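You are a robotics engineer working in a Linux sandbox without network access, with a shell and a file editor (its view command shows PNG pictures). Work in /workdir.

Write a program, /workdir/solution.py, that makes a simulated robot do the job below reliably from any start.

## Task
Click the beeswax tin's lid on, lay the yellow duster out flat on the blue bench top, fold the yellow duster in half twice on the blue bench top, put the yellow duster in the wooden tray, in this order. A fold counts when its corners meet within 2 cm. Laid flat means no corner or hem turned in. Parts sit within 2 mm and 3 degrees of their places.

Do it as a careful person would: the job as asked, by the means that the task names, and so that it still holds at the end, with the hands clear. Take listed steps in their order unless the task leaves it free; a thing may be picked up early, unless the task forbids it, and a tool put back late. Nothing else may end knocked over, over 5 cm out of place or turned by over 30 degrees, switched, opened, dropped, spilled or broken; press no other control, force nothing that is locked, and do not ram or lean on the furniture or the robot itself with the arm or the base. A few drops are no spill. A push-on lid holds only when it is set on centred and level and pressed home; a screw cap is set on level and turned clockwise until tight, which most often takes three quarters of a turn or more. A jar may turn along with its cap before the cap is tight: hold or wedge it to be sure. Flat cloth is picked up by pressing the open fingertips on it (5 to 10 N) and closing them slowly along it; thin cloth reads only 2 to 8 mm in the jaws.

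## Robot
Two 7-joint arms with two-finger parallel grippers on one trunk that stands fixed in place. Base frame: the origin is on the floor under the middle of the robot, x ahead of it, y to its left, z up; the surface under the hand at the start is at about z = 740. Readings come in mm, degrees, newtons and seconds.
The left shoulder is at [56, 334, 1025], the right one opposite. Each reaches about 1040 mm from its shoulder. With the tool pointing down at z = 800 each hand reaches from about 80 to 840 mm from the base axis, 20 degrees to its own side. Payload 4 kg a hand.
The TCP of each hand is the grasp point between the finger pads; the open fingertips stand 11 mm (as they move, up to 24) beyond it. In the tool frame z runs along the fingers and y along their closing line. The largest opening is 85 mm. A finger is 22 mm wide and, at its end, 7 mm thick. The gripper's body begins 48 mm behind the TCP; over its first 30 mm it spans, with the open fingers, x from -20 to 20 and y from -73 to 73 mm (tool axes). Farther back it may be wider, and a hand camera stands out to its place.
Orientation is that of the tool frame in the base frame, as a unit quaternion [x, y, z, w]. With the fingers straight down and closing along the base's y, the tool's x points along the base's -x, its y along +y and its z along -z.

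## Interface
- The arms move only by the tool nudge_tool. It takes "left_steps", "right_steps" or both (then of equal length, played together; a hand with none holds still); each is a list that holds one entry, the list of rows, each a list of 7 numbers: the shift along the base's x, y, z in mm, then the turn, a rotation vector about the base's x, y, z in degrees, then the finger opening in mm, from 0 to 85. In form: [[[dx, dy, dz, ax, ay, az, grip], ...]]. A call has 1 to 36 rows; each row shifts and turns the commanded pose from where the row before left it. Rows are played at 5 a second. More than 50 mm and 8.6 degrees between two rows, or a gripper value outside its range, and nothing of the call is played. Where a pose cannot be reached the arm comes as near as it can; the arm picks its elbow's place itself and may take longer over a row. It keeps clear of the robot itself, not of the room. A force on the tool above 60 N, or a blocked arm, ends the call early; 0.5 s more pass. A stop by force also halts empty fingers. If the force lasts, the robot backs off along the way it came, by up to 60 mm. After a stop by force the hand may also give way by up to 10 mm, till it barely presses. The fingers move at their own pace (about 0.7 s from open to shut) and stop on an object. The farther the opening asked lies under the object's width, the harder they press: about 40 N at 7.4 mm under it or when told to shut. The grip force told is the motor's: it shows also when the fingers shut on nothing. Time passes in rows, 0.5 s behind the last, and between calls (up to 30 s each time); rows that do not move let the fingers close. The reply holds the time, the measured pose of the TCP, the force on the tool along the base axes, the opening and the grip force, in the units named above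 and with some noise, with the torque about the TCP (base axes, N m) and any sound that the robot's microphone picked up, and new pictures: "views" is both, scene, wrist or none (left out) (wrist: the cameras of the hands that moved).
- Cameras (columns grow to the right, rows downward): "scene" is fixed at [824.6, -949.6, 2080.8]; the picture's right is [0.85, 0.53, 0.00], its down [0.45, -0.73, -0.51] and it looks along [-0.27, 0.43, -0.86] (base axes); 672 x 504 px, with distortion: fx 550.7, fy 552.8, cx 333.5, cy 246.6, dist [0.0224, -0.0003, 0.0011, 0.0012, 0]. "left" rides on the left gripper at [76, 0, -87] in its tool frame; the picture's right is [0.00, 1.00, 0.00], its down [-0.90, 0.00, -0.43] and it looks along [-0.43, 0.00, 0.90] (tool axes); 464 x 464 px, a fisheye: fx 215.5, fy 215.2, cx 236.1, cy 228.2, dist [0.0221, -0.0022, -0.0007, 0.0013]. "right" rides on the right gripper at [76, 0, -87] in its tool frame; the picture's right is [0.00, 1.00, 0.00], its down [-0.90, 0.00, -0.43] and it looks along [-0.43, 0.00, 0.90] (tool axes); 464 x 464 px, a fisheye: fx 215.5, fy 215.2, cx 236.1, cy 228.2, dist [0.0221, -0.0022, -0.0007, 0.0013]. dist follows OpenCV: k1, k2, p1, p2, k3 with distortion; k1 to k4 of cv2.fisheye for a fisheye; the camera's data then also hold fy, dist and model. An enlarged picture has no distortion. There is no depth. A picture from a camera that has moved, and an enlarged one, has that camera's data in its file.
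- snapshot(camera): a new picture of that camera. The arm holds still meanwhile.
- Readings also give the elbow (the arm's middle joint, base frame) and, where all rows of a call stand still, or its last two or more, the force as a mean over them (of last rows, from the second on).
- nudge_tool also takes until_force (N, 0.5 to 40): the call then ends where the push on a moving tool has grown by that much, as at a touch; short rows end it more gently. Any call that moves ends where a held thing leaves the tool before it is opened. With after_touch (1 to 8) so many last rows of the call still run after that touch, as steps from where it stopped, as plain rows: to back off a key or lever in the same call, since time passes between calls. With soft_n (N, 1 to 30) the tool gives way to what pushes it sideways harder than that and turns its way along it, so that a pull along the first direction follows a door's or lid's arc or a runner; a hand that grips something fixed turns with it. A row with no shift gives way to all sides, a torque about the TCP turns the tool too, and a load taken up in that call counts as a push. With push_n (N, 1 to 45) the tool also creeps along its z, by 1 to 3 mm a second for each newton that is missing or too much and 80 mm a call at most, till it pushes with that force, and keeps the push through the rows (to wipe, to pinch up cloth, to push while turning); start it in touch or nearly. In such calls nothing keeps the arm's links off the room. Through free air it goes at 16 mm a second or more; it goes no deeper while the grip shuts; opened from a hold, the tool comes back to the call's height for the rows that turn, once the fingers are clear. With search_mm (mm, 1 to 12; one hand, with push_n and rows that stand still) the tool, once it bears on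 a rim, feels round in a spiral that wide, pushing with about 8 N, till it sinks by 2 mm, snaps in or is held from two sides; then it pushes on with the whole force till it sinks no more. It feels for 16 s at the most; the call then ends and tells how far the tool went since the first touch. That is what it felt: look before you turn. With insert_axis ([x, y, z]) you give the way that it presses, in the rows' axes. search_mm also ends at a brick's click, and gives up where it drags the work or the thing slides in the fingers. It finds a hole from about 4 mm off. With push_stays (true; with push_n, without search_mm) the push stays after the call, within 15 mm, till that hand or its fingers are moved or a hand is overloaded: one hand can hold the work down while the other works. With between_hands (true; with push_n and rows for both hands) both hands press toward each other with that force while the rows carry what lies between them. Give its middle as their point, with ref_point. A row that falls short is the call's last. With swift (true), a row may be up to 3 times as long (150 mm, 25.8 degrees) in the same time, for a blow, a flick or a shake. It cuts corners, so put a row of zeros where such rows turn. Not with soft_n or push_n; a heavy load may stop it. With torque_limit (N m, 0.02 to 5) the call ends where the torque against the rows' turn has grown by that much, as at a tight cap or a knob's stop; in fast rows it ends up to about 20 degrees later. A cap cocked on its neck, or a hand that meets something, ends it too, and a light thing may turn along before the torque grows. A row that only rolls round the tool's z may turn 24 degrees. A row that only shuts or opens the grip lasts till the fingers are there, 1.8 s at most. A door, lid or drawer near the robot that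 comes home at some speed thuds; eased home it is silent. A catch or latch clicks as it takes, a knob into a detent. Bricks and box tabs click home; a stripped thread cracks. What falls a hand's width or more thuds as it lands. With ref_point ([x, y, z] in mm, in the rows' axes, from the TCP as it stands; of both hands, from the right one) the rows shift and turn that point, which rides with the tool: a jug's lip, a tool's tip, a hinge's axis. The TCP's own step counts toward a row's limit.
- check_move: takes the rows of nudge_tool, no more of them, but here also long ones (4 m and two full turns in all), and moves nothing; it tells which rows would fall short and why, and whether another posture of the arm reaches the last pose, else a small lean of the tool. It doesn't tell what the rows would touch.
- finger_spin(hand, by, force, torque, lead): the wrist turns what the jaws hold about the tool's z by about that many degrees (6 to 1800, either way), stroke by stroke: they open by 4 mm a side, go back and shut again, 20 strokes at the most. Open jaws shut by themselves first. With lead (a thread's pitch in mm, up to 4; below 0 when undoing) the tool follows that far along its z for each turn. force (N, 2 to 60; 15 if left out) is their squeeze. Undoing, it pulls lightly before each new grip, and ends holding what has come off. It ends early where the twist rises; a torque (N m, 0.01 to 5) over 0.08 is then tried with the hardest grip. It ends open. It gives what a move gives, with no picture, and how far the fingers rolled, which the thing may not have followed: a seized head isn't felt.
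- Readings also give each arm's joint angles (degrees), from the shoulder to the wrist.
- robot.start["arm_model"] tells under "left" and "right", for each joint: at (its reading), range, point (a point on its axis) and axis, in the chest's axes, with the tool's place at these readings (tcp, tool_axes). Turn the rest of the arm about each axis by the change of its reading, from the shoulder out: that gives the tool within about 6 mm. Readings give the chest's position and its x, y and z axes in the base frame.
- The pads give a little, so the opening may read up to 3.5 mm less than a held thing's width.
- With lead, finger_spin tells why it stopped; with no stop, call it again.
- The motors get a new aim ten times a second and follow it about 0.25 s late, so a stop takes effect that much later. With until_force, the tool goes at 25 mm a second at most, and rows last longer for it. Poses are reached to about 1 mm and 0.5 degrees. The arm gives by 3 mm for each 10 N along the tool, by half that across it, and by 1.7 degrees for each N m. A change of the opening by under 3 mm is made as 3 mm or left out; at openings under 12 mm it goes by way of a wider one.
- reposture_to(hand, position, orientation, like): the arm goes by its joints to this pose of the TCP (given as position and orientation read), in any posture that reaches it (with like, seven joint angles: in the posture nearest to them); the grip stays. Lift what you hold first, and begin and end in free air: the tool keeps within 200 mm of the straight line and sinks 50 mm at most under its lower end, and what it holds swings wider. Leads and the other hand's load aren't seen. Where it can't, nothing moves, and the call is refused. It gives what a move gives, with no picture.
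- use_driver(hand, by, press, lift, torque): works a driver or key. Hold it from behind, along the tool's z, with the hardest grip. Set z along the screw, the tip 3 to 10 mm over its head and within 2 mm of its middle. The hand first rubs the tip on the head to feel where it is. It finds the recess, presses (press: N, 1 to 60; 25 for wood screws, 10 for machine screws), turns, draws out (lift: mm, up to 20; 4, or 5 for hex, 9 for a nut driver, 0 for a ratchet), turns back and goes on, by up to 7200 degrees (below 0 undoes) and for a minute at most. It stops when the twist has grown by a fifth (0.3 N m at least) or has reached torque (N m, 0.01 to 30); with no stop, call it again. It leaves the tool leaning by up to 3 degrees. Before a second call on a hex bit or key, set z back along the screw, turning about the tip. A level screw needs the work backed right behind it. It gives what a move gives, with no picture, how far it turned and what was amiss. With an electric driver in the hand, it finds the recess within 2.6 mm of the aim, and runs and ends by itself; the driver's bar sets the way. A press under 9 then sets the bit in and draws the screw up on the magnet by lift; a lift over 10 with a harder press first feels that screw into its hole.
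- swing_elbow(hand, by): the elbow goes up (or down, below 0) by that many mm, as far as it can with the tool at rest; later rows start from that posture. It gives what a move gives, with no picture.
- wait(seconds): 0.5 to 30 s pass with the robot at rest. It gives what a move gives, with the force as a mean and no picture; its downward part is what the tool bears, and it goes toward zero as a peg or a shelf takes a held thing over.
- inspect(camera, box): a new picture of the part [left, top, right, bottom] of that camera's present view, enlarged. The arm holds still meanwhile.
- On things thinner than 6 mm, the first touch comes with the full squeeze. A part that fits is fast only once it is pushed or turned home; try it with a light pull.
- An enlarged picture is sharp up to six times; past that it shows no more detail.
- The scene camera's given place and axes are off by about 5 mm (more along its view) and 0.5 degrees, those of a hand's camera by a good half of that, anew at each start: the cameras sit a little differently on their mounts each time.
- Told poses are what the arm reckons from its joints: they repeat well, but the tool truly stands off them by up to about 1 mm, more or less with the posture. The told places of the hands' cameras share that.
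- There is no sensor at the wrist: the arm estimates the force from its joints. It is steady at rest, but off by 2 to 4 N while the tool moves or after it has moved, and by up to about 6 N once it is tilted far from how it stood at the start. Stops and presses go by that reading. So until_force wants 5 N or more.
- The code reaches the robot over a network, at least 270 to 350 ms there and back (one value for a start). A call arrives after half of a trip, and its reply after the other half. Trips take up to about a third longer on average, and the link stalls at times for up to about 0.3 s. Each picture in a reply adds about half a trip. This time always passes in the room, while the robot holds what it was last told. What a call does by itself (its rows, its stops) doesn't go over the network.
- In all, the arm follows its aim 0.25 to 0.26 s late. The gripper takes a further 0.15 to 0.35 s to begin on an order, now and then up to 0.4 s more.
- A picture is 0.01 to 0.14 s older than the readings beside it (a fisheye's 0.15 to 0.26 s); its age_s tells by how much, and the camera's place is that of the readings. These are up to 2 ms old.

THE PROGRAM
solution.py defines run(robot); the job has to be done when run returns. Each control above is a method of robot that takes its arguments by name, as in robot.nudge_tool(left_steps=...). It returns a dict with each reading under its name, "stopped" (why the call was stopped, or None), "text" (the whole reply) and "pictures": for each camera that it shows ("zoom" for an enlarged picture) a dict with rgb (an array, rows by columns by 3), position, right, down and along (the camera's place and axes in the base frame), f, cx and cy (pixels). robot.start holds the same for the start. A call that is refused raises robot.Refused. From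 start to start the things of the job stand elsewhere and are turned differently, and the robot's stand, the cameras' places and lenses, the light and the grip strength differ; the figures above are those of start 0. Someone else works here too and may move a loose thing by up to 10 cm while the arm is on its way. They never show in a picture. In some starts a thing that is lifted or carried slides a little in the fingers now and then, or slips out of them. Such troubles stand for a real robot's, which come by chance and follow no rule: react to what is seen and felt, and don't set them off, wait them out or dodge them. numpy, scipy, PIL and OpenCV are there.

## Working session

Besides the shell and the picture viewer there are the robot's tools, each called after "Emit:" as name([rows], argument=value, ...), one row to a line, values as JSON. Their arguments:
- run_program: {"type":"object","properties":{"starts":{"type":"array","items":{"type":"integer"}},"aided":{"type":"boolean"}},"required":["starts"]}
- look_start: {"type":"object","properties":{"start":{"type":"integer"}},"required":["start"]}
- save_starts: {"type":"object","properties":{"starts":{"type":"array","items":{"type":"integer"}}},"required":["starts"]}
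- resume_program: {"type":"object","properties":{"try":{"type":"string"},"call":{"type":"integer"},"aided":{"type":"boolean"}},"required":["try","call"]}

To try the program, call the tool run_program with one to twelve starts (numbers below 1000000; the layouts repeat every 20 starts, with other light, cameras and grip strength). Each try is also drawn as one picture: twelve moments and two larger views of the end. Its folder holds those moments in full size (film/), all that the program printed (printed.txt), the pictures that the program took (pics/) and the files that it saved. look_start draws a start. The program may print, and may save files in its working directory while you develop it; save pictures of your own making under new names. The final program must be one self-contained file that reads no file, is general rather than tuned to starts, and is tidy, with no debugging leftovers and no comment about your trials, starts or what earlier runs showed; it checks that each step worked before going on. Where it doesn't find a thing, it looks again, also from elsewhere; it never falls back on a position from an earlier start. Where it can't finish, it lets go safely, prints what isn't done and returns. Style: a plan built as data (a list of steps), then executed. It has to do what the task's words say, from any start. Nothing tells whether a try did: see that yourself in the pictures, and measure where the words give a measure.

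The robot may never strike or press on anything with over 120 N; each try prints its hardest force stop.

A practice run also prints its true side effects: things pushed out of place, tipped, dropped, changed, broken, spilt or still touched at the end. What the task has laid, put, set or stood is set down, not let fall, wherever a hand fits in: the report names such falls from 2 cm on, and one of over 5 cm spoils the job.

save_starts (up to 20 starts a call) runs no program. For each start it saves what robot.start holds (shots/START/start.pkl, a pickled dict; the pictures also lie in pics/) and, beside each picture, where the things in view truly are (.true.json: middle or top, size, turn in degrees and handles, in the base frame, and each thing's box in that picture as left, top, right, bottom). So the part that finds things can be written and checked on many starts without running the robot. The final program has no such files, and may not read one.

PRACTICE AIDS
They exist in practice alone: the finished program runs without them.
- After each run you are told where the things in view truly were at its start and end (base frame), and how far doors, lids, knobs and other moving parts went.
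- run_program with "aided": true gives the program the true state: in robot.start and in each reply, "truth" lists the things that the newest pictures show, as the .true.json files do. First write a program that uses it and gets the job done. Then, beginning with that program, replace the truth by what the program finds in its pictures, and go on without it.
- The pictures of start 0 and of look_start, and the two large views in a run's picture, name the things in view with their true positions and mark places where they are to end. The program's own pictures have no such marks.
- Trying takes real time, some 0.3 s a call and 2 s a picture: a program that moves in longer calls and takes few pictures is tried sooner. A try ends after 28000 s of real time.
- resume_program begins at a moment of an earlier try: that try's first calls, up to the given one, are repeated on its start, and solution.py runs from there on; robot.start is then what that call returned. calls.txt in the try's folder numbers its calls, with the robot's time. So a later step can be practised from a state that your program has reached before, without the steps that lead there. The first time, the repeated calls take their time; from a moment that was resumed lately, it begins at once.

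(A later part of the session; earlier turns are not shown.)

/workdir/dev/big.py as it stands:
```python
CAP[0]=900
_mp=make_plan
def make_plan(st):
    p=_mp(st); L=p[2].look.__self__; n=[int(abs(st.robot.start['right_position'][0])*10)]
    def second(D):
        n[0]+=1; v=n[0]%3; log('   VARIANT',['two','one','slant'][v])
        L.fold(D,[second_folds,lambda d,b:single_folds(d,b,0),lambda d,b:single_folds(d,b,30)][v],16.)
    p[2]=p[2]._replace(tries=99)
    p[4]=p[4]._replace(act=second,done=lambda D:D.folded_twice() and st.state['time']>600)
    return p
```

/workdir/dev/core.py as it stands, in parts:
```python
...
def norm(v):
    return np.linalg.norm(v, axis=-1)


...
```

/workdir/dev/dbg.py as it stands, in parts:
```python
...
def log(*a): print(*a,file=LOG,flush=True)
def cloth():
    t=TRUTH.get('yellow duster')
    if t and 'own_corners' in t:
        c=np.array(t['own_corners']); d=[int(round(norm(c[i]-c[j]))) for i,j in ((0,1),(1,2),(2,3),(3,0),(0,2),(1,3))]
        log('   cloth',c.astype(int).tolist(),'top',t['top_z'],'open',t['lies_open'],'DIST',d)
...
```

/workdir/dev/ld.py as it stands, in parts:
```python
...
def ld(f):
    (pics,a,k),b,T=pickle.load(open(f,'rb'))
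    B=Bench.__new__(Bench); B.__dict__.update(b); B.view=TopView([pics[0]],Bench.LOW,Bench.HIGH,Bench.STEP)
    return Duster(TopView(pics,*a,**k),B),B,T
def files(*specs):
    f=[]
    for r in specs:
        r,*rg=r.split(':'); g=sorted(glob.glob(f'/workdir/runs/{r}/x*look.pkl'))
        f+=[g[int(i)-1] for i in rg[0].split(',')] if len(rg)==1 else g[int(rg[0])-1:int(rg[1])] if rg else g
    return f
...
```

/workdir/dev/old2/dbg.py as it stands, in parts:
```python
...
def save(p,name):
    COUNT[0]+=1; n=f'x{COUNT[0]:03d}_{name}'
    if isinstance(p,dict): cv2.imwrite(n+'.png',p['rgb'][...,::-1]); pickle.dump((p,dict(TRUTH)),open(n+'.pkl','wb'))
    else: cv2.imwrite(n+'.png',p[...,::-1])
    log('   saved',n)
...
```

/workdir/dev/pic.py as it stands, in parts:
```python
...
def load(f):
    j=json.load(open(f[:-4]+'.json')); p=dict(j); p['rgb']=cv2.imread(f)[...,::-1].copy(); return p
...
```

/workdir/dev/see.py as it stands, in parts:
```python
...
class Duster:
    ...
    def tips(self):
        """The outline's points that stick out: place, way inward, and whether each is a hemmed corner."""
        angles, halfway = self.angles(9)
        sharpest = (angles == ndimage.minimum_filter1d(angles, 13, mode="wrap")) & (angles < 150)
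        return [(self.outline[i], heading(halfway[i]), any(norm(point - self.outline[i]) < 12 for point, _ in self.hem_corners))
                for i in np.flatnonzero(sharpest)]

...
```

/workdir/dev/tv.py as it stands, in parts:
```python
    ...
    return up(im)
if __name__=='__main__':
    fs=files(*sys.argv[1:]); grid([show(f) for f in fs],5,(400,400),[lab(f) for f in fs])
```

View /workdir/dev/s.png

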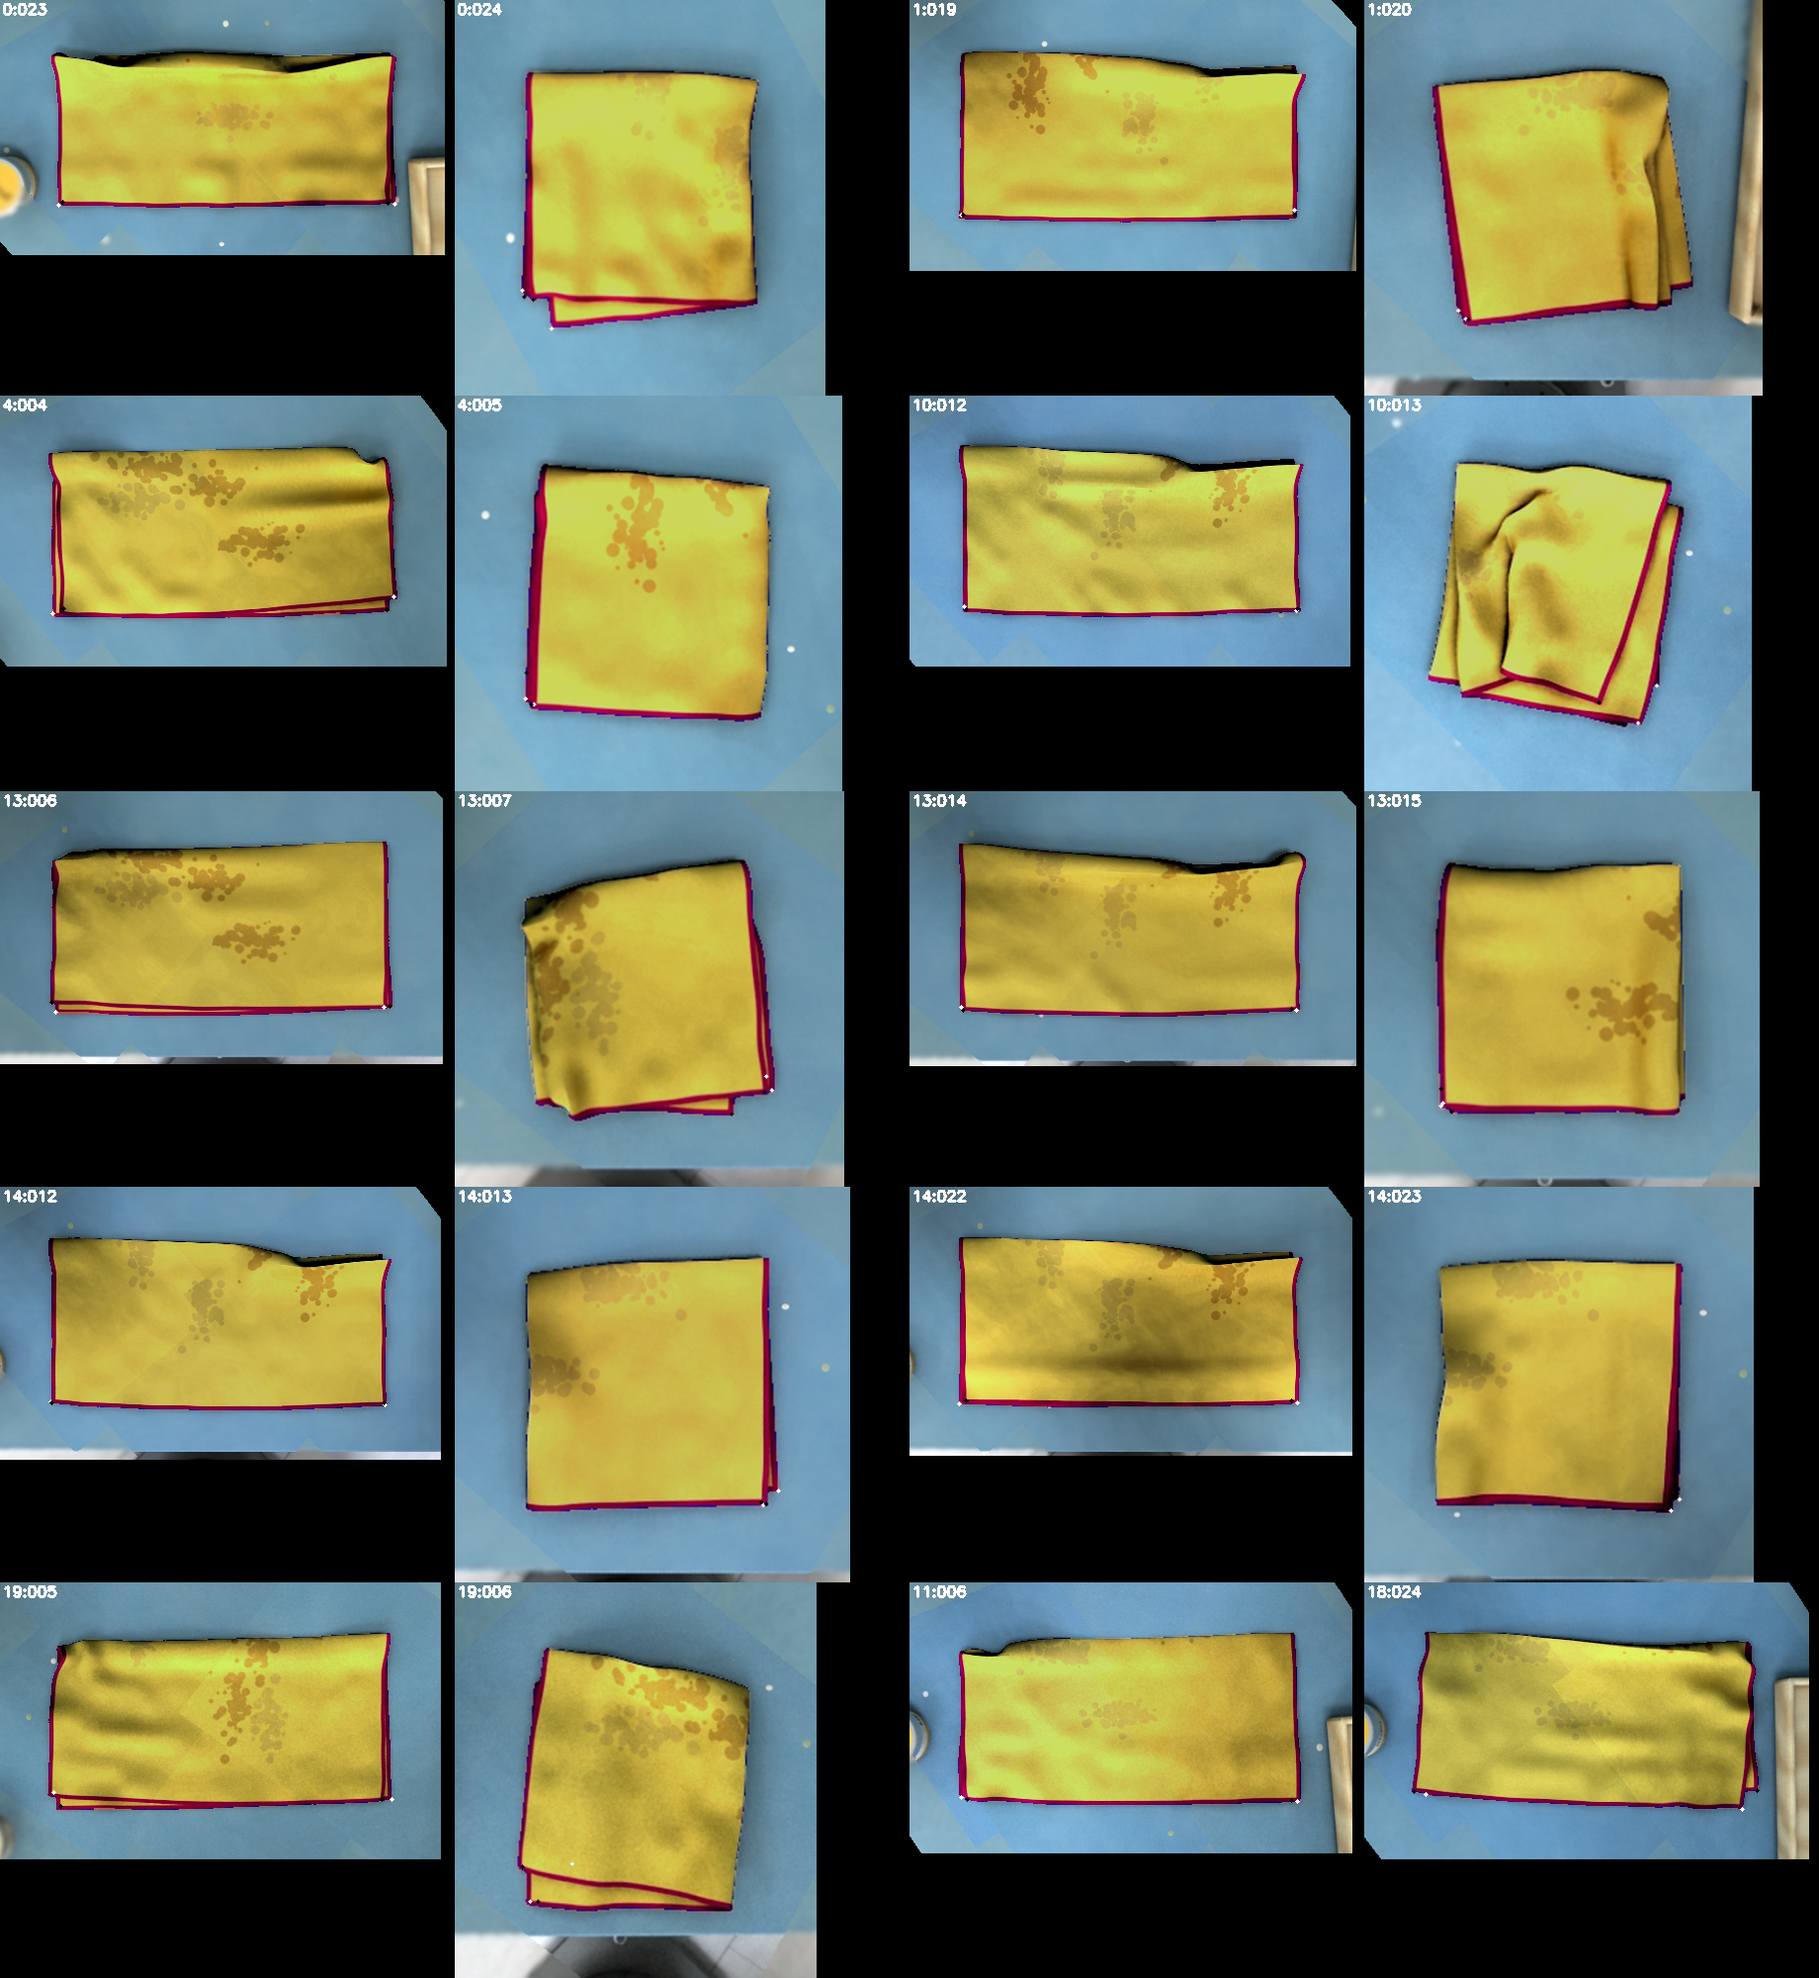

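```bash
cd /workdir/runs; grep -n "x007_look" -A42 042_start4/log.txt | cut -c1-330 | grep -v "allow" | tail -44; echo ......; tail -12 042_start4/log.txt | cut -c1-330; echo; grep -n "x018_look" -A8 042_start10/log.txt | cut -c1-600; grep -B3 "x018_look" 042_start10/log.txt | cut -c1-330
```

```text
172:   SEEN x007_look #177 area 0.27 hemmed 0.53 flaps [] flat 0 once 0 twice 0 [177.9 123.4 165.4 164.8] [ 535.  -126.2  656.  -101.5  669.8   63.3  505.6   49.2]
173-   cloth [[671, 65, 743], [569, -54, 741], [550, -2, 741], [670, 61, 741]] top 772.0 open 0.26 DIST [157, 55, 136, 5, 138, 153]
174-   check: every row is in reach
175-   CARRY over False turn -95 width 117 left bite [537.5  -2.8] az -82 yaw 8 lean [31.7  4.4] -> [600.   38.5 744. ] yaw -90; right bite [649.    7.4] az -90 yaw 0 lean [0. 0.] -> [600.  -78.5 749.7] yaw -90;
176-[press_on] t=328.9 #179 real=4122 l:[522.8, 21.0, 802.1] F[-1.1, -1.1, -0.4] T[0.07, -0.12, 0.19] g50.1/0.1 r:[648.5, 32.4, 800.0] F[1.5, -1.0, -0.8] T[0.19, 0.15, 0.08] g50.1/0.0 [ 90  71  79 108 -80  42   9] [ 27  68 -16  38  15  76 -37]
177-[press_on] t=331.3 #180 real=4129 l:[521.7, 19.3, 766.2] F[-1.9, -0.8, 2.3] T[0.23, -0.03, 0.14] g50.1/0.1 r:[649.3, 32.3, 763.9] F[-1.0, -0.9, 1.7] T[0.19, -0.2, 0.19] g50.1/0.8 [ 90  74  76 108 -85  40   9] [ 27  70 -15  39  15  72 -37]
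178-[press_on] t=333.1 #181 real=4139 l:[523.3, 19.5, 765.8] F[-2.9, -0.8, 5.7] T[0.25, -0.08, 0.16] g50.4/0.8 r:[650.1, 33.1, 763.2] F[-0.9, -1.0, 6.3] T[0.04, 0.05, 0.2] g50.4/1.2 [ 90  74  75 108 -85  40  10] [ 27  70 -15  39  15  72 -37]
179-[pinch] t=336.7 #182 real=4159 l:[527.9, -5.4, 768.0] F[-3.2, -0.5, 8.2] T[0.06, -0.45, 0.14] g7.6/15.8 r:[651.2, 8.5, 767.2] F[-2.5, -1.0, 10.1] T[0.15, -0.32, 0.11] g2.5/36.0 [ 90  75  76 104 -80  41   1] [ 25  68 -15  44  15  69 -36]
180-[follow] t=344.9 #183 real=4219 l:[445.6, 47.3, 862.5] F[-2.8, -1.6, -1.2] T[0.22, -0.25, 0.17] g4.8/7.3 r:[444.6, -87.7, 859.4] F[-0.3, -0.5, -1.2] T[0.37, -0.09, 0.11] g2.5/36.7 [171 -41 136 104   7  40  58] [  3  35 -20 105 -18  42 -95]
181-[follow] t=347.6 #184 real=4241 l:[593.6, 40.8, 812.7] F[-1.3, -0.5, -0.5] T[0.11, -0.22, 0.01] g4.8/7.2 r:[608.2, -90.3, 808.2] F[1.1, 0.0, -0.4] T[0.18, 0.14, 0.2] g2.5/36.6 [175 -74 102  72  68  80  24] [ -4  54 -23  82 -17  43 -88]
182-     > left hand out of reach, approached as far as the arm can: row 6 (row 6: joint 1 at its end (1 is at the shoulder); short by 17.0 mm and 5.0 degrees)
183-[smooth_out] t=349.0 #185 real=4251 l:[593.1, 40.4, 806.3] F[-1.2, 0.1, -0.6] T[0.22, -0.32, 0.02] g4.8/7.2 r:[608.2, -86.6, 800.7] F[0.6, 2.0, -0.4] T[-0.06, -0.04, 0.13] g2.5/36.3 [175 -74 103  72  69  79  24] [ -4  54 -23  82 -17  42 -88]
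184-[smooth_out] t=350.7 #186 real=4261 l:[608.6, 43.5, 806.8] F[-0.6, -0.6, 1.0] T[0.23, -0.12, 0.1] g50.1/0.1 r:[632.3, -88.9, 801.4] F[-0.2, 1.5, -0.6] T[-0.06, -0.17, 0.01] g50.4/0.0 [176 -75 103  69  69  80  27] [ -3  56 -22  76 -16  46 -88]
185-     > left hand out of reach, approached as far as the arm can: row 2 (row 2: joint 1 at its end (1 is at the shoulder); short by 8.0 mm and 0.0 degrees)
186-[smooth_out] t=351.7 #187 real=4262 l:[610.2, 44.2, 816.6] F[-2.6, -2.4, -0.7] T[0.4, -0.15, 0.03] g50.1/0.1 r:[631.6, -88.7, 841.6] F[1.3, 1.5, -2.5] T[0.02, -0.04, 0.17] g50.4/0.1 [175 -78  95  68  75  86  25] [ -2  53 -21  75 -17  50 -90]
187-     > left hand out of reach, approached as far as the arm can: row 1 (row 1: joint 1 at its end (1 is at the shoulder); short by 30.0 mm and 1.0 degrees)
188-[smooth_out] t=353.3 #188 real=4265 l:[602.2, 72.7, 888.1] F[-0.3, -0.2, 0.6] T[0.09, 0.11, 0.03] g50.1/0.1 r:[638.3, -119.3, 881.1] F[2.3, 0.3, -0.7] T[0.02, 0.13, 0.2] g50.4/0.0 [172 -72  90  69  71  92  27] [ -5  50 -21  72 -17  57 -89]
189-[view_from] t=355.8 #189 real=4270 l:[467.5, 38.1, 1026.5] F[-1.2, 0.7, 0.7] T[-0.05, -0.3, 0.14] g85.1/0.1 r:[429.1, -434.0, 1031.9] F[0.2, 1.8, -2.2] T[-0.18, -0.04, 0.03] g50.4/0.1 [175 -53  90  77  53  97 -26] [-43  15 -31  94   4  74 -21]
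190-     > left hand out of reach, approached as far as the arm can: row 7 (row 7: joint 1 at its end (1 is at the shoulder); short by 21.0 mm and 4.0 degrees)
191-[view_from] t=356.8 #190 real=4272 l:[462.1, 37.6, 1032.9] F[-0.5, -0.9, -0.1] T[0.19, -0.17, 0.14] g85.1/0.1 r:[420.1, -449.4, 1038.0] F[1.1, 2.1, -0.3] T[-0.19, 0.13, 0.03] g50.4/0.1 [175 -53  88  77  54  98 -29] [-45  14 -31  94   5  75 -16]
192-     > left hand out of reach, approached as far as the arm can: row 1 (row 1: joint 1 at its end (1 is at the shoulder); short by 10.0 mm and 1.0 degrees)
193-   SETBACK <run_path>.Setback: an arm fell short of its goal
194-[view_from] t=357.8 #191 real=4274 l:[456.2, 36.5, 1041.3] F[-1.3, -0.5, -1.5] T[0.12, -0.22, 0.02] g85.1/0.0 r:[399.8, -480.5, 1053.3] F[0.6, 1.4, 0.1] T[-0.09, 0.19, 0.04] g50.4/0.0 [175 -52  86  77  54  99 -32] [-49  11 -30  94   6  76  -6]
195-     > left hand out of reach, approached as far as the arm can: row 1 (row 1: joint 1 at its end (1 is at the shoulder); short by 34.0 mm and 6.0 degrees)
196-[view_from] t=358.8 #192 real=4276 l:[451.6, 34.9, 1047.5] F[-1.0, 0.0, 0.3] T[0.08, -0.06, 0.05] g85.1/0.1 r:[400.5, -480.4, 1053.1] F[0.7, 0.7, -1.8] T[0.03, 0.2, 0.11] g50.4/0.0 [175 -49  90  77  50  97 -32] [-49  11 -30  94   6  76  -6]
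197-     > left hand out of reach, approached as far as the arm can: row 1 (row 1: joint 1 at its end (1 is at the shoulder); short by 10.0 mm and 1.0 degrees)
198-   SETBACK <run_path>.Setback: an arm fell short of its goal
199-[view_from] t=360.0 #193 real=4278 l:[450.4, 34.8, 1050.7] F[-1.5, 0.8, -0.8] T[0.0, -0.17, 0.11] g85.1/0.1 r:[399.5, -479.3, 1052.6] F[0.6, 3.2, -0.5] T[-0.37, 0.11, 0.01] g50.4/0.0 [175 -49  90  76  50  97 -33] [-49  11 -30  95   6  76  -6]
200-     > left hand out of reach, approached as far as the arm can: row 1 (row 1: joint 1 at its end (1 is at the shoulder); short by 24.0 mm and 4.0 degrees)
201-[view_from] t=361.0 #194 real=4280 l:[448.2, 34.2, 1052.6] F[-1.3, -1.0, 0.4] T[0.35, -0.17, 0.1] g85.1/0.1 r:[400.2, -480.0, 1052.6] F[1.6, 2.3, -0.5] T[-0.22, 0.26, 0.04] g50.4/0.0 [175 -48  91  77  49  97 -33] [-49  11 -30  94   6  76  -6]
202-     > left hand out of reach, approached as far as the arm can: row 1 (row 1: joint 1 at its end (1 is at the shoulder); short by 10.0 mm and 1.0 degrees)
203-   SEEN x008_look #199 area 0.53 hemmed 0.59 flaps [] flat 0 once 0 twice 0 [194.9 307.7 166.7 296.2] [ 340.1 -118.8  646.8  -95.   629.6   70.8  333.4   76. ]
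204-   cloth [[648, -89, 741], [341, -116, 743], [377, 46, 766], [500, 55, 741]] top 780.0 open 0.5 DIST [308, 168, 126, 206, 304, 234]
205-   check: left hand would fall short: row 1, 2, 3, 4, 5, 6 (row 1: joint 1 at its end (1 is at the shoulder); short by 130.0 mm and 23.0 degrees; another posture of the arm reaches the last pose)
206-   check: left hand would fall short: row 1, 2, 3, 4, 5, 6, 7, 8 (row 1: joint 1 at its end (1 is at the shoulder); short by 120.0 mm and 23.0 degrees; another posture of the arm reaches the last pose)
207-   check: left hand would fall short: row 9 (row 9: joint 1 at its end (1 is at the shoulder); short by 134.0 mm and 22.0 degrees; another posture of the arm reaches the last pose)
208-   check: every row is in reach
209-   CARRY over True turn 38 width 0 right bite [377.4 -70.5] az 52 yaw -38 lean [ 0. -0.] -> [510. 120. 754.] yaw 0;
210-[press_on] t=369.6 #204 real=4307 l:[400.4, 480.0, 1053.0] F[-1.3, -1.3, 0.0] T[0.35, -0.09, 0.16] g85.1/0.1 r:[361.4, -90.0, 799.9] F[0.6, -0.2, -0.4] T[0.16, 0.01, 0.2] g50.4/0.0 [100 -45  75  97  43  96 -49] [  20   36  -26  116   28   34 -102]
211-[press_on] t=372.0 #205 real=4313 l:[400.4, 480.0, 1053.0] F[-1.3, -1.3, -0.2] T[0.37, -0.09, 0.17] g85.1/0.0 r:[362.4, -89.9, 764.4] F[-1.1, 2.4, 0.3] T[-0.15, -0.06, 0.16] g50.4/0.1 [100 -45  75  97  43  96 -49] [  22   40  -23  117   31   29 -106]
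212-[press_on] t=373.9 #206 real=4322 l:[400.3, 480.0, 1053.1] F[-1.3, -1.2, -0.1] T[0.35, -0.08, 0.16] g85.1/0.0 r:[362.8, -89.6, 762.1] F[-0.6, -0.8, 7.6] T[0.09, 0.16, 0.24] g50.7/1.1 [100 -45  75  97  43  96 -49] [  23   40  -22  117   32   28 -106]
213-[pinch] t=375.9 #207 real=4332 l:[400.3, 480.0, 1053.1] F[-1.6, -1.3, -0.5] T[0.38, -0.1, 0.16] g85.1/0.1 r:[377.9, -70.0, 765.4] F[-1.4, -1.6, 9.2] T[0.05, -0.12, 0.1] g2.5/10.4 [100 -45  75  97  43  96 -49] [  24   42  -23  113   30   32 -106]
214-[follow] t=383.9 #208 real=4369 l:[400.7, 480.0, 1052.8] F[-1.3, -1.2, -0.4] T[0.41, -0.09, 0.08] g85.1/0.1 r:[508.1, 18.7, 868.0] F[0.8, -0.2, 0.2] T[0.07, 0.05, 0.04] g2.5/11.6 [100 -45  75  97  43  96 -49] [ 24  45 -29  79  28  60 -59]
......
   SETBACK <run_path>.Setback: an arm fell short of its goal
[view_from] t=582.4 #393 real=4635 l:[470.1, 19.0, 1073.9] F[-2.0, -0.6, 0.0] T[0.16, -0.18, 0.19] g85.1/0.0 r:[399.6, -480.4, 1052.5] F[-2.0, 0.8, -0.2] T[-0.09, -0.28, 0.04] g22.4/0.0 [175 -46  93  73  48  94 -35] [-33  10 -11  95   2  76  -2]
     > left hand out of reach, approached as far as the arm can: row 1 (row 1: joint 1 at its end (1 is at the shoulder); short by 29.0 mm and 8.0 degrees)
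[view_from] t=583.4 #394 real=4636 l:[470.1, 19.0, 1073.9] F[-2.1, -0.7, 0.1] T[0.14, -0.2, 0.21] g85.1/0.0 r:[400.4, -479.5, 1052.5] F[0.8, -0.2, -0.8] T[-0.03, 0.12, 0.1] g22.4/0.1 [175 -46  93  73  48  94 -35] [-33  10 -11  95   2  76  -2]
     > left hand out of reach, approached as far as the arm can: row 1 (row 1: joint 1 at its end (1 is at the shoulder); short by 15.0 mm and 4.0 degrees)
   SETBACK <run_path>.Setback: an arm fell short of its goal
[view_from] t=584.5 #395 real=4637 l:[470.1, 19.0, 1073.9] F[-2.1, -0.7, 0.1] T[0.16, -0.19, 0.19] g85.1/0.0 r:[399.5, -480.1, 1053.3] F[-0.6, 0.3, -1.9] T[-0.09, -0.06, 0.15] g22.4/0.1 [175 -46  93  73  48  94 -35] [-33  10 -11  95   2  76  -2]
     > left hand out of reach, approached as far as the arm can: row 1 (row 1: joint 1 at its end (1 is at the shoulder); short by 29.0 mm and 8.0 degrees)
[view_from] t=585.5 #396 real=4638 l:[470.1, 19.0, 1073.9] F[-2.0, -0.6, 0.0] T[0.15, -0.19, 0.19] g85.1/0.0 r:[399.5, -480.1, 1053.3] F[-0.2, -1.4, -0.7] T[0.17, 0.02, 0.13] g22.4/0.0 [175 -46  93  73  48  94 -35] [-33  10 -11  95   2  76  -2]
     > left hand out of reach, approached as far as the arm can: row 1 (row 1: joint 1 at its end (1 is at the shoulder); short by 15.0 mm and 4.0 degrees)
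   SETBACK <run_path>.Setback: an arm fell short of its goal
[run] t=588.8 #397 real=4641 l:[400.5, 479.7, 1054.1] F[-0.5, -1.6, -1.6] T[0.34, -0.01, 0.02] g85.1/0.0 r:[400.1, -480.0, 1053.3] F[0.4, -2.3, 0.1] T[0.35, 0.11, 0.13] g22.4/0.0 [ 99 -44  76  96  42  94 -47] [-33  10 -11  95   2  76  -2]

325:   SEEN x018_look #354 area 1.03 hemmed 1.00 flaps [] flat 1 once 0 twice 0 [333.9 330.3 330.8 328.3] [ 322.1 -288.4  652.2 -276.8  647.8   53.9  319.6   45.5]
326-   cloth [[321, 47, 741], [324, -283, 750], [651, -277, 742], [647, 55, 742]] top 750.0 open 0.98 DIST [330, 327, 332, 326, 462, 468]
327-   check: right hand would fall short: row 7, 8, 9, 10, 11, 12 (row 7: joint 1 at its end (1 is at the shoulder); short by 30.0 mm and 0.0 degrees; no clear posture reaches the last pose from here; it does with
328-   check: right hand would fall short: row 7, 8, 9, 10, 11, 12 (row 7: joint 1 at its end (1 is at the shoulder); short by 62.0 mm and 14.0 degrees; another posture of the arm reaches the last pose)
329-   check: right hand would fall short: row 7, 8, 9, 10, 11, 12 (row 7: joint 1 at its end (1 is at the shoulder); short by 33.0 mm and 15.0 degrees; no clear posture reaches the last pose from here; it does wit
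330-   SETBACK <run_path>.Setback: the hands cannot get at the duster
331-   check: right hand would fall short: row 7, 8, 9, 10, 11, 12 (row 7: joint 1 at its end (1 is at the shoulder); short by 30.0 mm and 0.0 degrees; no clear posture reaches the last pose from here; it does with
332-   check: right hand would fall short: row 7, 8, 9, 10, 11, 12 (row 7: joint 1 at its end (1 is at the shoulder); short by 62.0 mm and 14.0 degrees; another posture of the arm reaches the last pose)
333-   check: right hand would fall short: row 7, 8, 9, 10, 11, 12 (row 7: joint 1 at its end (1 is at the shoulder); short by 33.0 mm and 15.0 degrees; no clear posture reaches the last pose from here; it does wit
[smooth_out] t=668.8 #347 real=5302 l:[356.4, 40.7, 763.0] F[2.6, -0.5, 0.7] T[0.29, 0.41, -0.08] g50.5/0.4 r:[355.6, -262.0, 762.7] F[1.5, -0.2, 0.4] T[0.06, 0.37, -0.09] g49.9/0.2 [ 34  41 -14 112  18  30  29] [145 -60 109 135  79  56  -1]
[smooth_out] t=670.3 #348 real=5307 l:[356.2, 71.5, 842.1] F[1.1, -1.9, 0.0] T[0.38, 0.29, -0.05] g49.9/0.1 r:[355.6, -292.5, 842.3] F[0.2, -0.4, -2.0] T[0.13, -0.02, 0.1] g49.9/0.0 [ 27  30 -19 113  14  40  35] [132 -52  94 132  62  62  15]
[view_from] t=673.0 #349 real=5310 l:[464.4, -58.1, 1063.2] F[0.5, -1.5, 0.8] T[0.33, 0.17, -0.13] g84.7/0.1 r:[399.7, -479.3, 1053.1] F[0.3, 0.0, -1.5] T[0.08, 0.08, 0.0] g49.9/0.1 [40 36 -9 52  5 92 -3] [ 96 -25  97  97  24  81 -26]
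   SEEN x018_look #354 area 1.03 hemmed 1.00 flaps [] flat 1 once 0 twice 0 [333.9 330.3 330.8 328.3] [ 322.1 -288.4  652.2 -276.8  647.8   53.9  319.6   45.5]
```

```bash
cd /workdir/runs; python3 - <<'E'
import re,glob,numpy as np
np.set_printoptions(linewidth=200)
L=[];R=[]
for f in sorted(glob.glob('042_start*/log.txt')):
    if 'start4/' in f: continue
    for l in open(f):
        if l.startswith('[view_from]'):
            a=re.findall(r'\[([-\d ]+)\]',l)[-2:]
            L.append(list(map(int,a[0].split()))); R.append(list(map(int,a[1].split())))
for A in (L,R):
    print(np.percentile(np.array(A),[0,1,5,25,50,75,95,99,100],axis=0).round().astype(int))
E
python3 - <<'E'
import pickle,glob
s=pickle.load(open(sorted(glob.glob('/workdir/shots/*/start.pkl'))[0],'rb'))
for j in s['arm_model']['left']['joints'] if 'joints' in s['arm_model']['left'] else s['arm_model']['left'].items(): print(j)
E
grep -h "reposture\|survey" 042_start1/log.txt | cut -c1-300; grep -c . 042_start1/log.txt; sed -n 60,80p 042_start1/log.txt | cut -c1-60
```

```text
[[ -82  -10 -100   33  -64   16 -106]
 [ -71   -8  -80   34  -59   19  -94]
 [ -32    9  -52   36  -49   24  -40]
 [  18   27  -16   43   -2   77   -5]
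 [  31   37   -6   56    4   89   -2]
 [  38   44    6   95    9   94    1]
 [  65   49   70  134   28  102   26]
 [  69   54   83  138   46  108   54]
 [  78   60   89  140   60  111   61]]
[[-77 -25 -80  41 -46  75 -33]
 [-67 -20 -60  53 -41  75 -25]
 [-50   9 -32  94 -30  75  -7]
 [-20   9   5  95  -9  76   1]
 [-11   9  15  96  -2  76   3]
 [ 24  14  55  96  -1  78  12]
 [ 36  33  96  97   8  89  36]
 [ 95  43 108  97  24  97  51]
 [ 98  50 115 108  35 105  58]]
('at', [-44.81, 28.64, -74.05, 92.89, 27.96, 79.81, 147.45])
('range', [[-175.0, 175.0], [-126.0, 126.0], [-175.0, 175.0], [2.0, 145.0], [-175.0, 175.0], [-117.0, 117.0], [-175.0, 175.0]])
('point', [[60.0, 330.0, -128.4], [56.2, 333.8, 0.0], [123.3, 409.4, 184.6], [192.2, 475.4, 372.2], [362.7, 360.2, 338.5], [450.6, 304.1, 319.9], [450.7, 303.9, 152.4]])
('axis', [[0.0, 0.0, -1.0], [-0.7047, 0.7095, 0.0], [0.3401, 0.3378, 0.8776], [0.4051, 0.7896, -0.4609], [0.8304, -0.5286, -0.1758], [0.5371, 0.8435, 0.0007], [0.0014, 0.0, -1.0]])
('slides', [False, False, False, False, False, False, False])
('tcp', [450.9, 303.9, 10.4])
('tool_axes', [[-1.0, -0.0012, -0.0014], [-0.0012, 1.0, 0.0], [0.0014, 0.0, -1.0]])
[survey] t=8.2 #1 real=2611 l:[350.2, 379.8, 1033.2] F[-0.3, -0.7, 0.3] T[0.14, -0.1, -0.06] g85.1/0.1 r:[376.0, 15.1, 1068.2] F[1.4, 0.1, 1.0] T[-0.04, 0.23, -0.03] g85.1/0.0 [  8  -1  18 110   0  71  10] [ 48  22   1  75   0  83 133]
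[survey] t=16.2 #2 real=2624 l:[350.1, 379.9, 1033.1] F[0.0, -0.6, 0.2] T[0.1, -0.09, -0.07] g85.1/0.0 r:[350.2, -299.9, 1033.3] F[2.0, -0.4, -1.0] T[0.21, 0.45, 0.04] g85.1/0.0 [  8  -1  18 110   0  71  10] [ 10  -1   4 110   0  71  -6]
399
[press_on] t=121.0 #69 real=3034 l:[499.5, 289.8, 799.3] F[-
[press_on] t=123.4 #70 real=3050 l:[500.3, 289.7, 765.5] F[0
[press_on] t=125.3 #71 real=3065 l:[500.5, 289.7, 765.0] F[-
[pinch] t=127.4 #72 real=3086 l:[516.3, 271.4, 768.3] F[-0.6
[follow] t=135.5 #73 real=3151 l:[535.7, 41.5, 967.6] F[-0.6
[follow] t=138.5 #74 real=3177 l:[541.0, 235.2, 769.3] F[0.3
[smooth_out] t=140.0 #75 real=3188 l:[540.9, 236.9, 769.5] F
[smooth_out] t=142.0 #76 real=3203 l:[539.9, 291.1, 764.7] F
[smooth_out] t=144.1 #77 real=3212 l:[538.6, 292.1, 842.3] F
[view_from] t=146.1 #78 real=3216 l:[472.9, 106.3, 1062.4] F
[view_from] t=148.0 #80 real=3221 l:[454.5, 221.3, 1063.4] F
   SEEN x003_look #85 area 0.29 hemmed 0.40 flaps [32] flat 
   cloth [[567, 198, 741], [508, 57, 749], [543, 314, 765], 
   check: every row is in reach
   CARRY over False turn 14 width 0 left bite [518.4 113.4] 
[press_on] t=155.4 #87 real=3241 l:[513.7, 89.1, 799.8] F[-0
[press_on] t=157.9 #88 real=3250 l:[512.8, 89.5, 763.7] F[0.
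[press_on] t=159.7 #89 real=3257 l:[513.2, 88.8, 762.4] F[-0
[pinch] t=162.9 #90 real=3275 l:[519.8, 113.3, 765.5] F[-0.3
[follow] t=171.0 #91 real=3328 l:[537.8, -5.0, 842.2] F[0.0,
[follow] t=173.1 #92 real=3343 l:[540.0, -80.0, 766.0] F[-1.
```

```bash
cd /workdir/dev; mkdir -p old4; cp core.py see.py plan.py job.py dbg.py big.py old4/
cat > t10.py <<'E'
from ld import *
from multiprocessing import Pool
def one(f):
    D,B,T=ld(f); out=[]
    if not .2<D.area/330**2<.8: return out
    c=np.array(T['yellow duster']['own_corners'])[:,:2]
    angles,halfway=D.angles(9); n=len(angles)
    for i in np.flatnonzero((angles == ndimage.minimum_filter1d(angles, 13, mode="wrap")) & (angles < 150)):
        p=D.outline[i]; a=D.hemmed[(i+np.arange(2,11))%n].mean(); b=D.hemmed[(i-np.arange(2,11))%n].mean()
        hc=any(norm(q-p)<12 for q,_ in D.hem_corners)
        out.append((0,hc,(a>.7)*1+(b>.7),angles[i],norm(c-p).min(),D.hemmed[(i+np.arange(-3,4))%n].mean(),norm(p-D.centre)))
    for q,l in D.hem_corners:
        if norm(D.outline-q).min()>12: out.append((1,1,0,l[1]-l[0],norm(c-q).min(),1,norm(q-D.centre)))
    return out
if __name__=='__main__':
    A=np.array(sum(Pool(8).map(one,files('042_start*')),[]),float); np.save('/tmp/tips.npy',A)
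    def rep(n,m): d=A[m,4]; print(n,m.sum(),'<20 %.2f <45 %.2f <90 %.2f'%((d<20).mean(),(d<45).mean(),(d<90).mean()))
    rep('inner',A[:,0]==1)
    for hc in (1,0):
        for s in (2,1,0):
            for lo,hi in ((0,75),(75,110),(110,130),(130,150)):
                m=(A[:,0]==0)&(A[:,1]==hc)&(A[:,2]==s)&(A[:,3]>=lo)&(A[:,3]<hi)
                if m.sum()>3: rep(f'hc{hc} sides{s} {lo}-{hi}',m)
E
nproc; time python3 t10.py
```

```text
2
inner 139 <20 0.49 <45 0.77 <90 0.94
hc1 sides2 0-75 8 <20 1.00 <45 1.00 <90 1.00
hc1 sides2 75-110 204 <20 0.98 <45 1.00 <90 1.00
hc1 sides2 110-130 29 <20 0.86 <45 0.90 <90 1.00
hc1 sides2 130-150 12 <20 0.75 <45 0.92 <90 1.00
hc1 sides1 0-75 5 <20 0.80 <45 1.00 <90 1.00
hc1 sides1 75-110 9 <20 0.78 <45 0.89 <90 0.89
hc1 sides1 110-130 6 <20 0.17 <45 0.33 <90 1.00
hc0 sides2 0-75 8 <20 0.88 <45 1.00 <90 1.00
hc0 sides2 75-110 12 <20 0.75 <45 1.00 <90 1.00
hc0 sides2 110-130 30 <20 0.43 <45 0.67 <90 0.93
hc0 sides2 130-150 42 <20 0.12 <45 0.29 <90 0.79
hc0 sides1 0-75 25 <20 0.60 <45 0.72 <90 0.92
hc0 sides1 75-110 181 <20 0.09 <45 0.33 <90 0.65
hc0 sides1 110-130 123 <20 0.10 <45 0.26 <90 0.69
hc0 sides1 130-150 101 <20 0.05 <45 0.21 <90 0.65
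hc0 sides0 0-75 10 <20 0.30 <45 0.60 <90 0.80
hc0 sides0 75-110 44 <20 0.00 <45 0.05 <90 0.41
hc0 sides0 110-130 25 <20 0.00 <45 0.20 <90 0.84
hc0 sides0 130-150 65 <20 0.03 <45 0.09 <90 0.68
real	0m28.169s
user	0m51.010s
sys	0m3.842s
```

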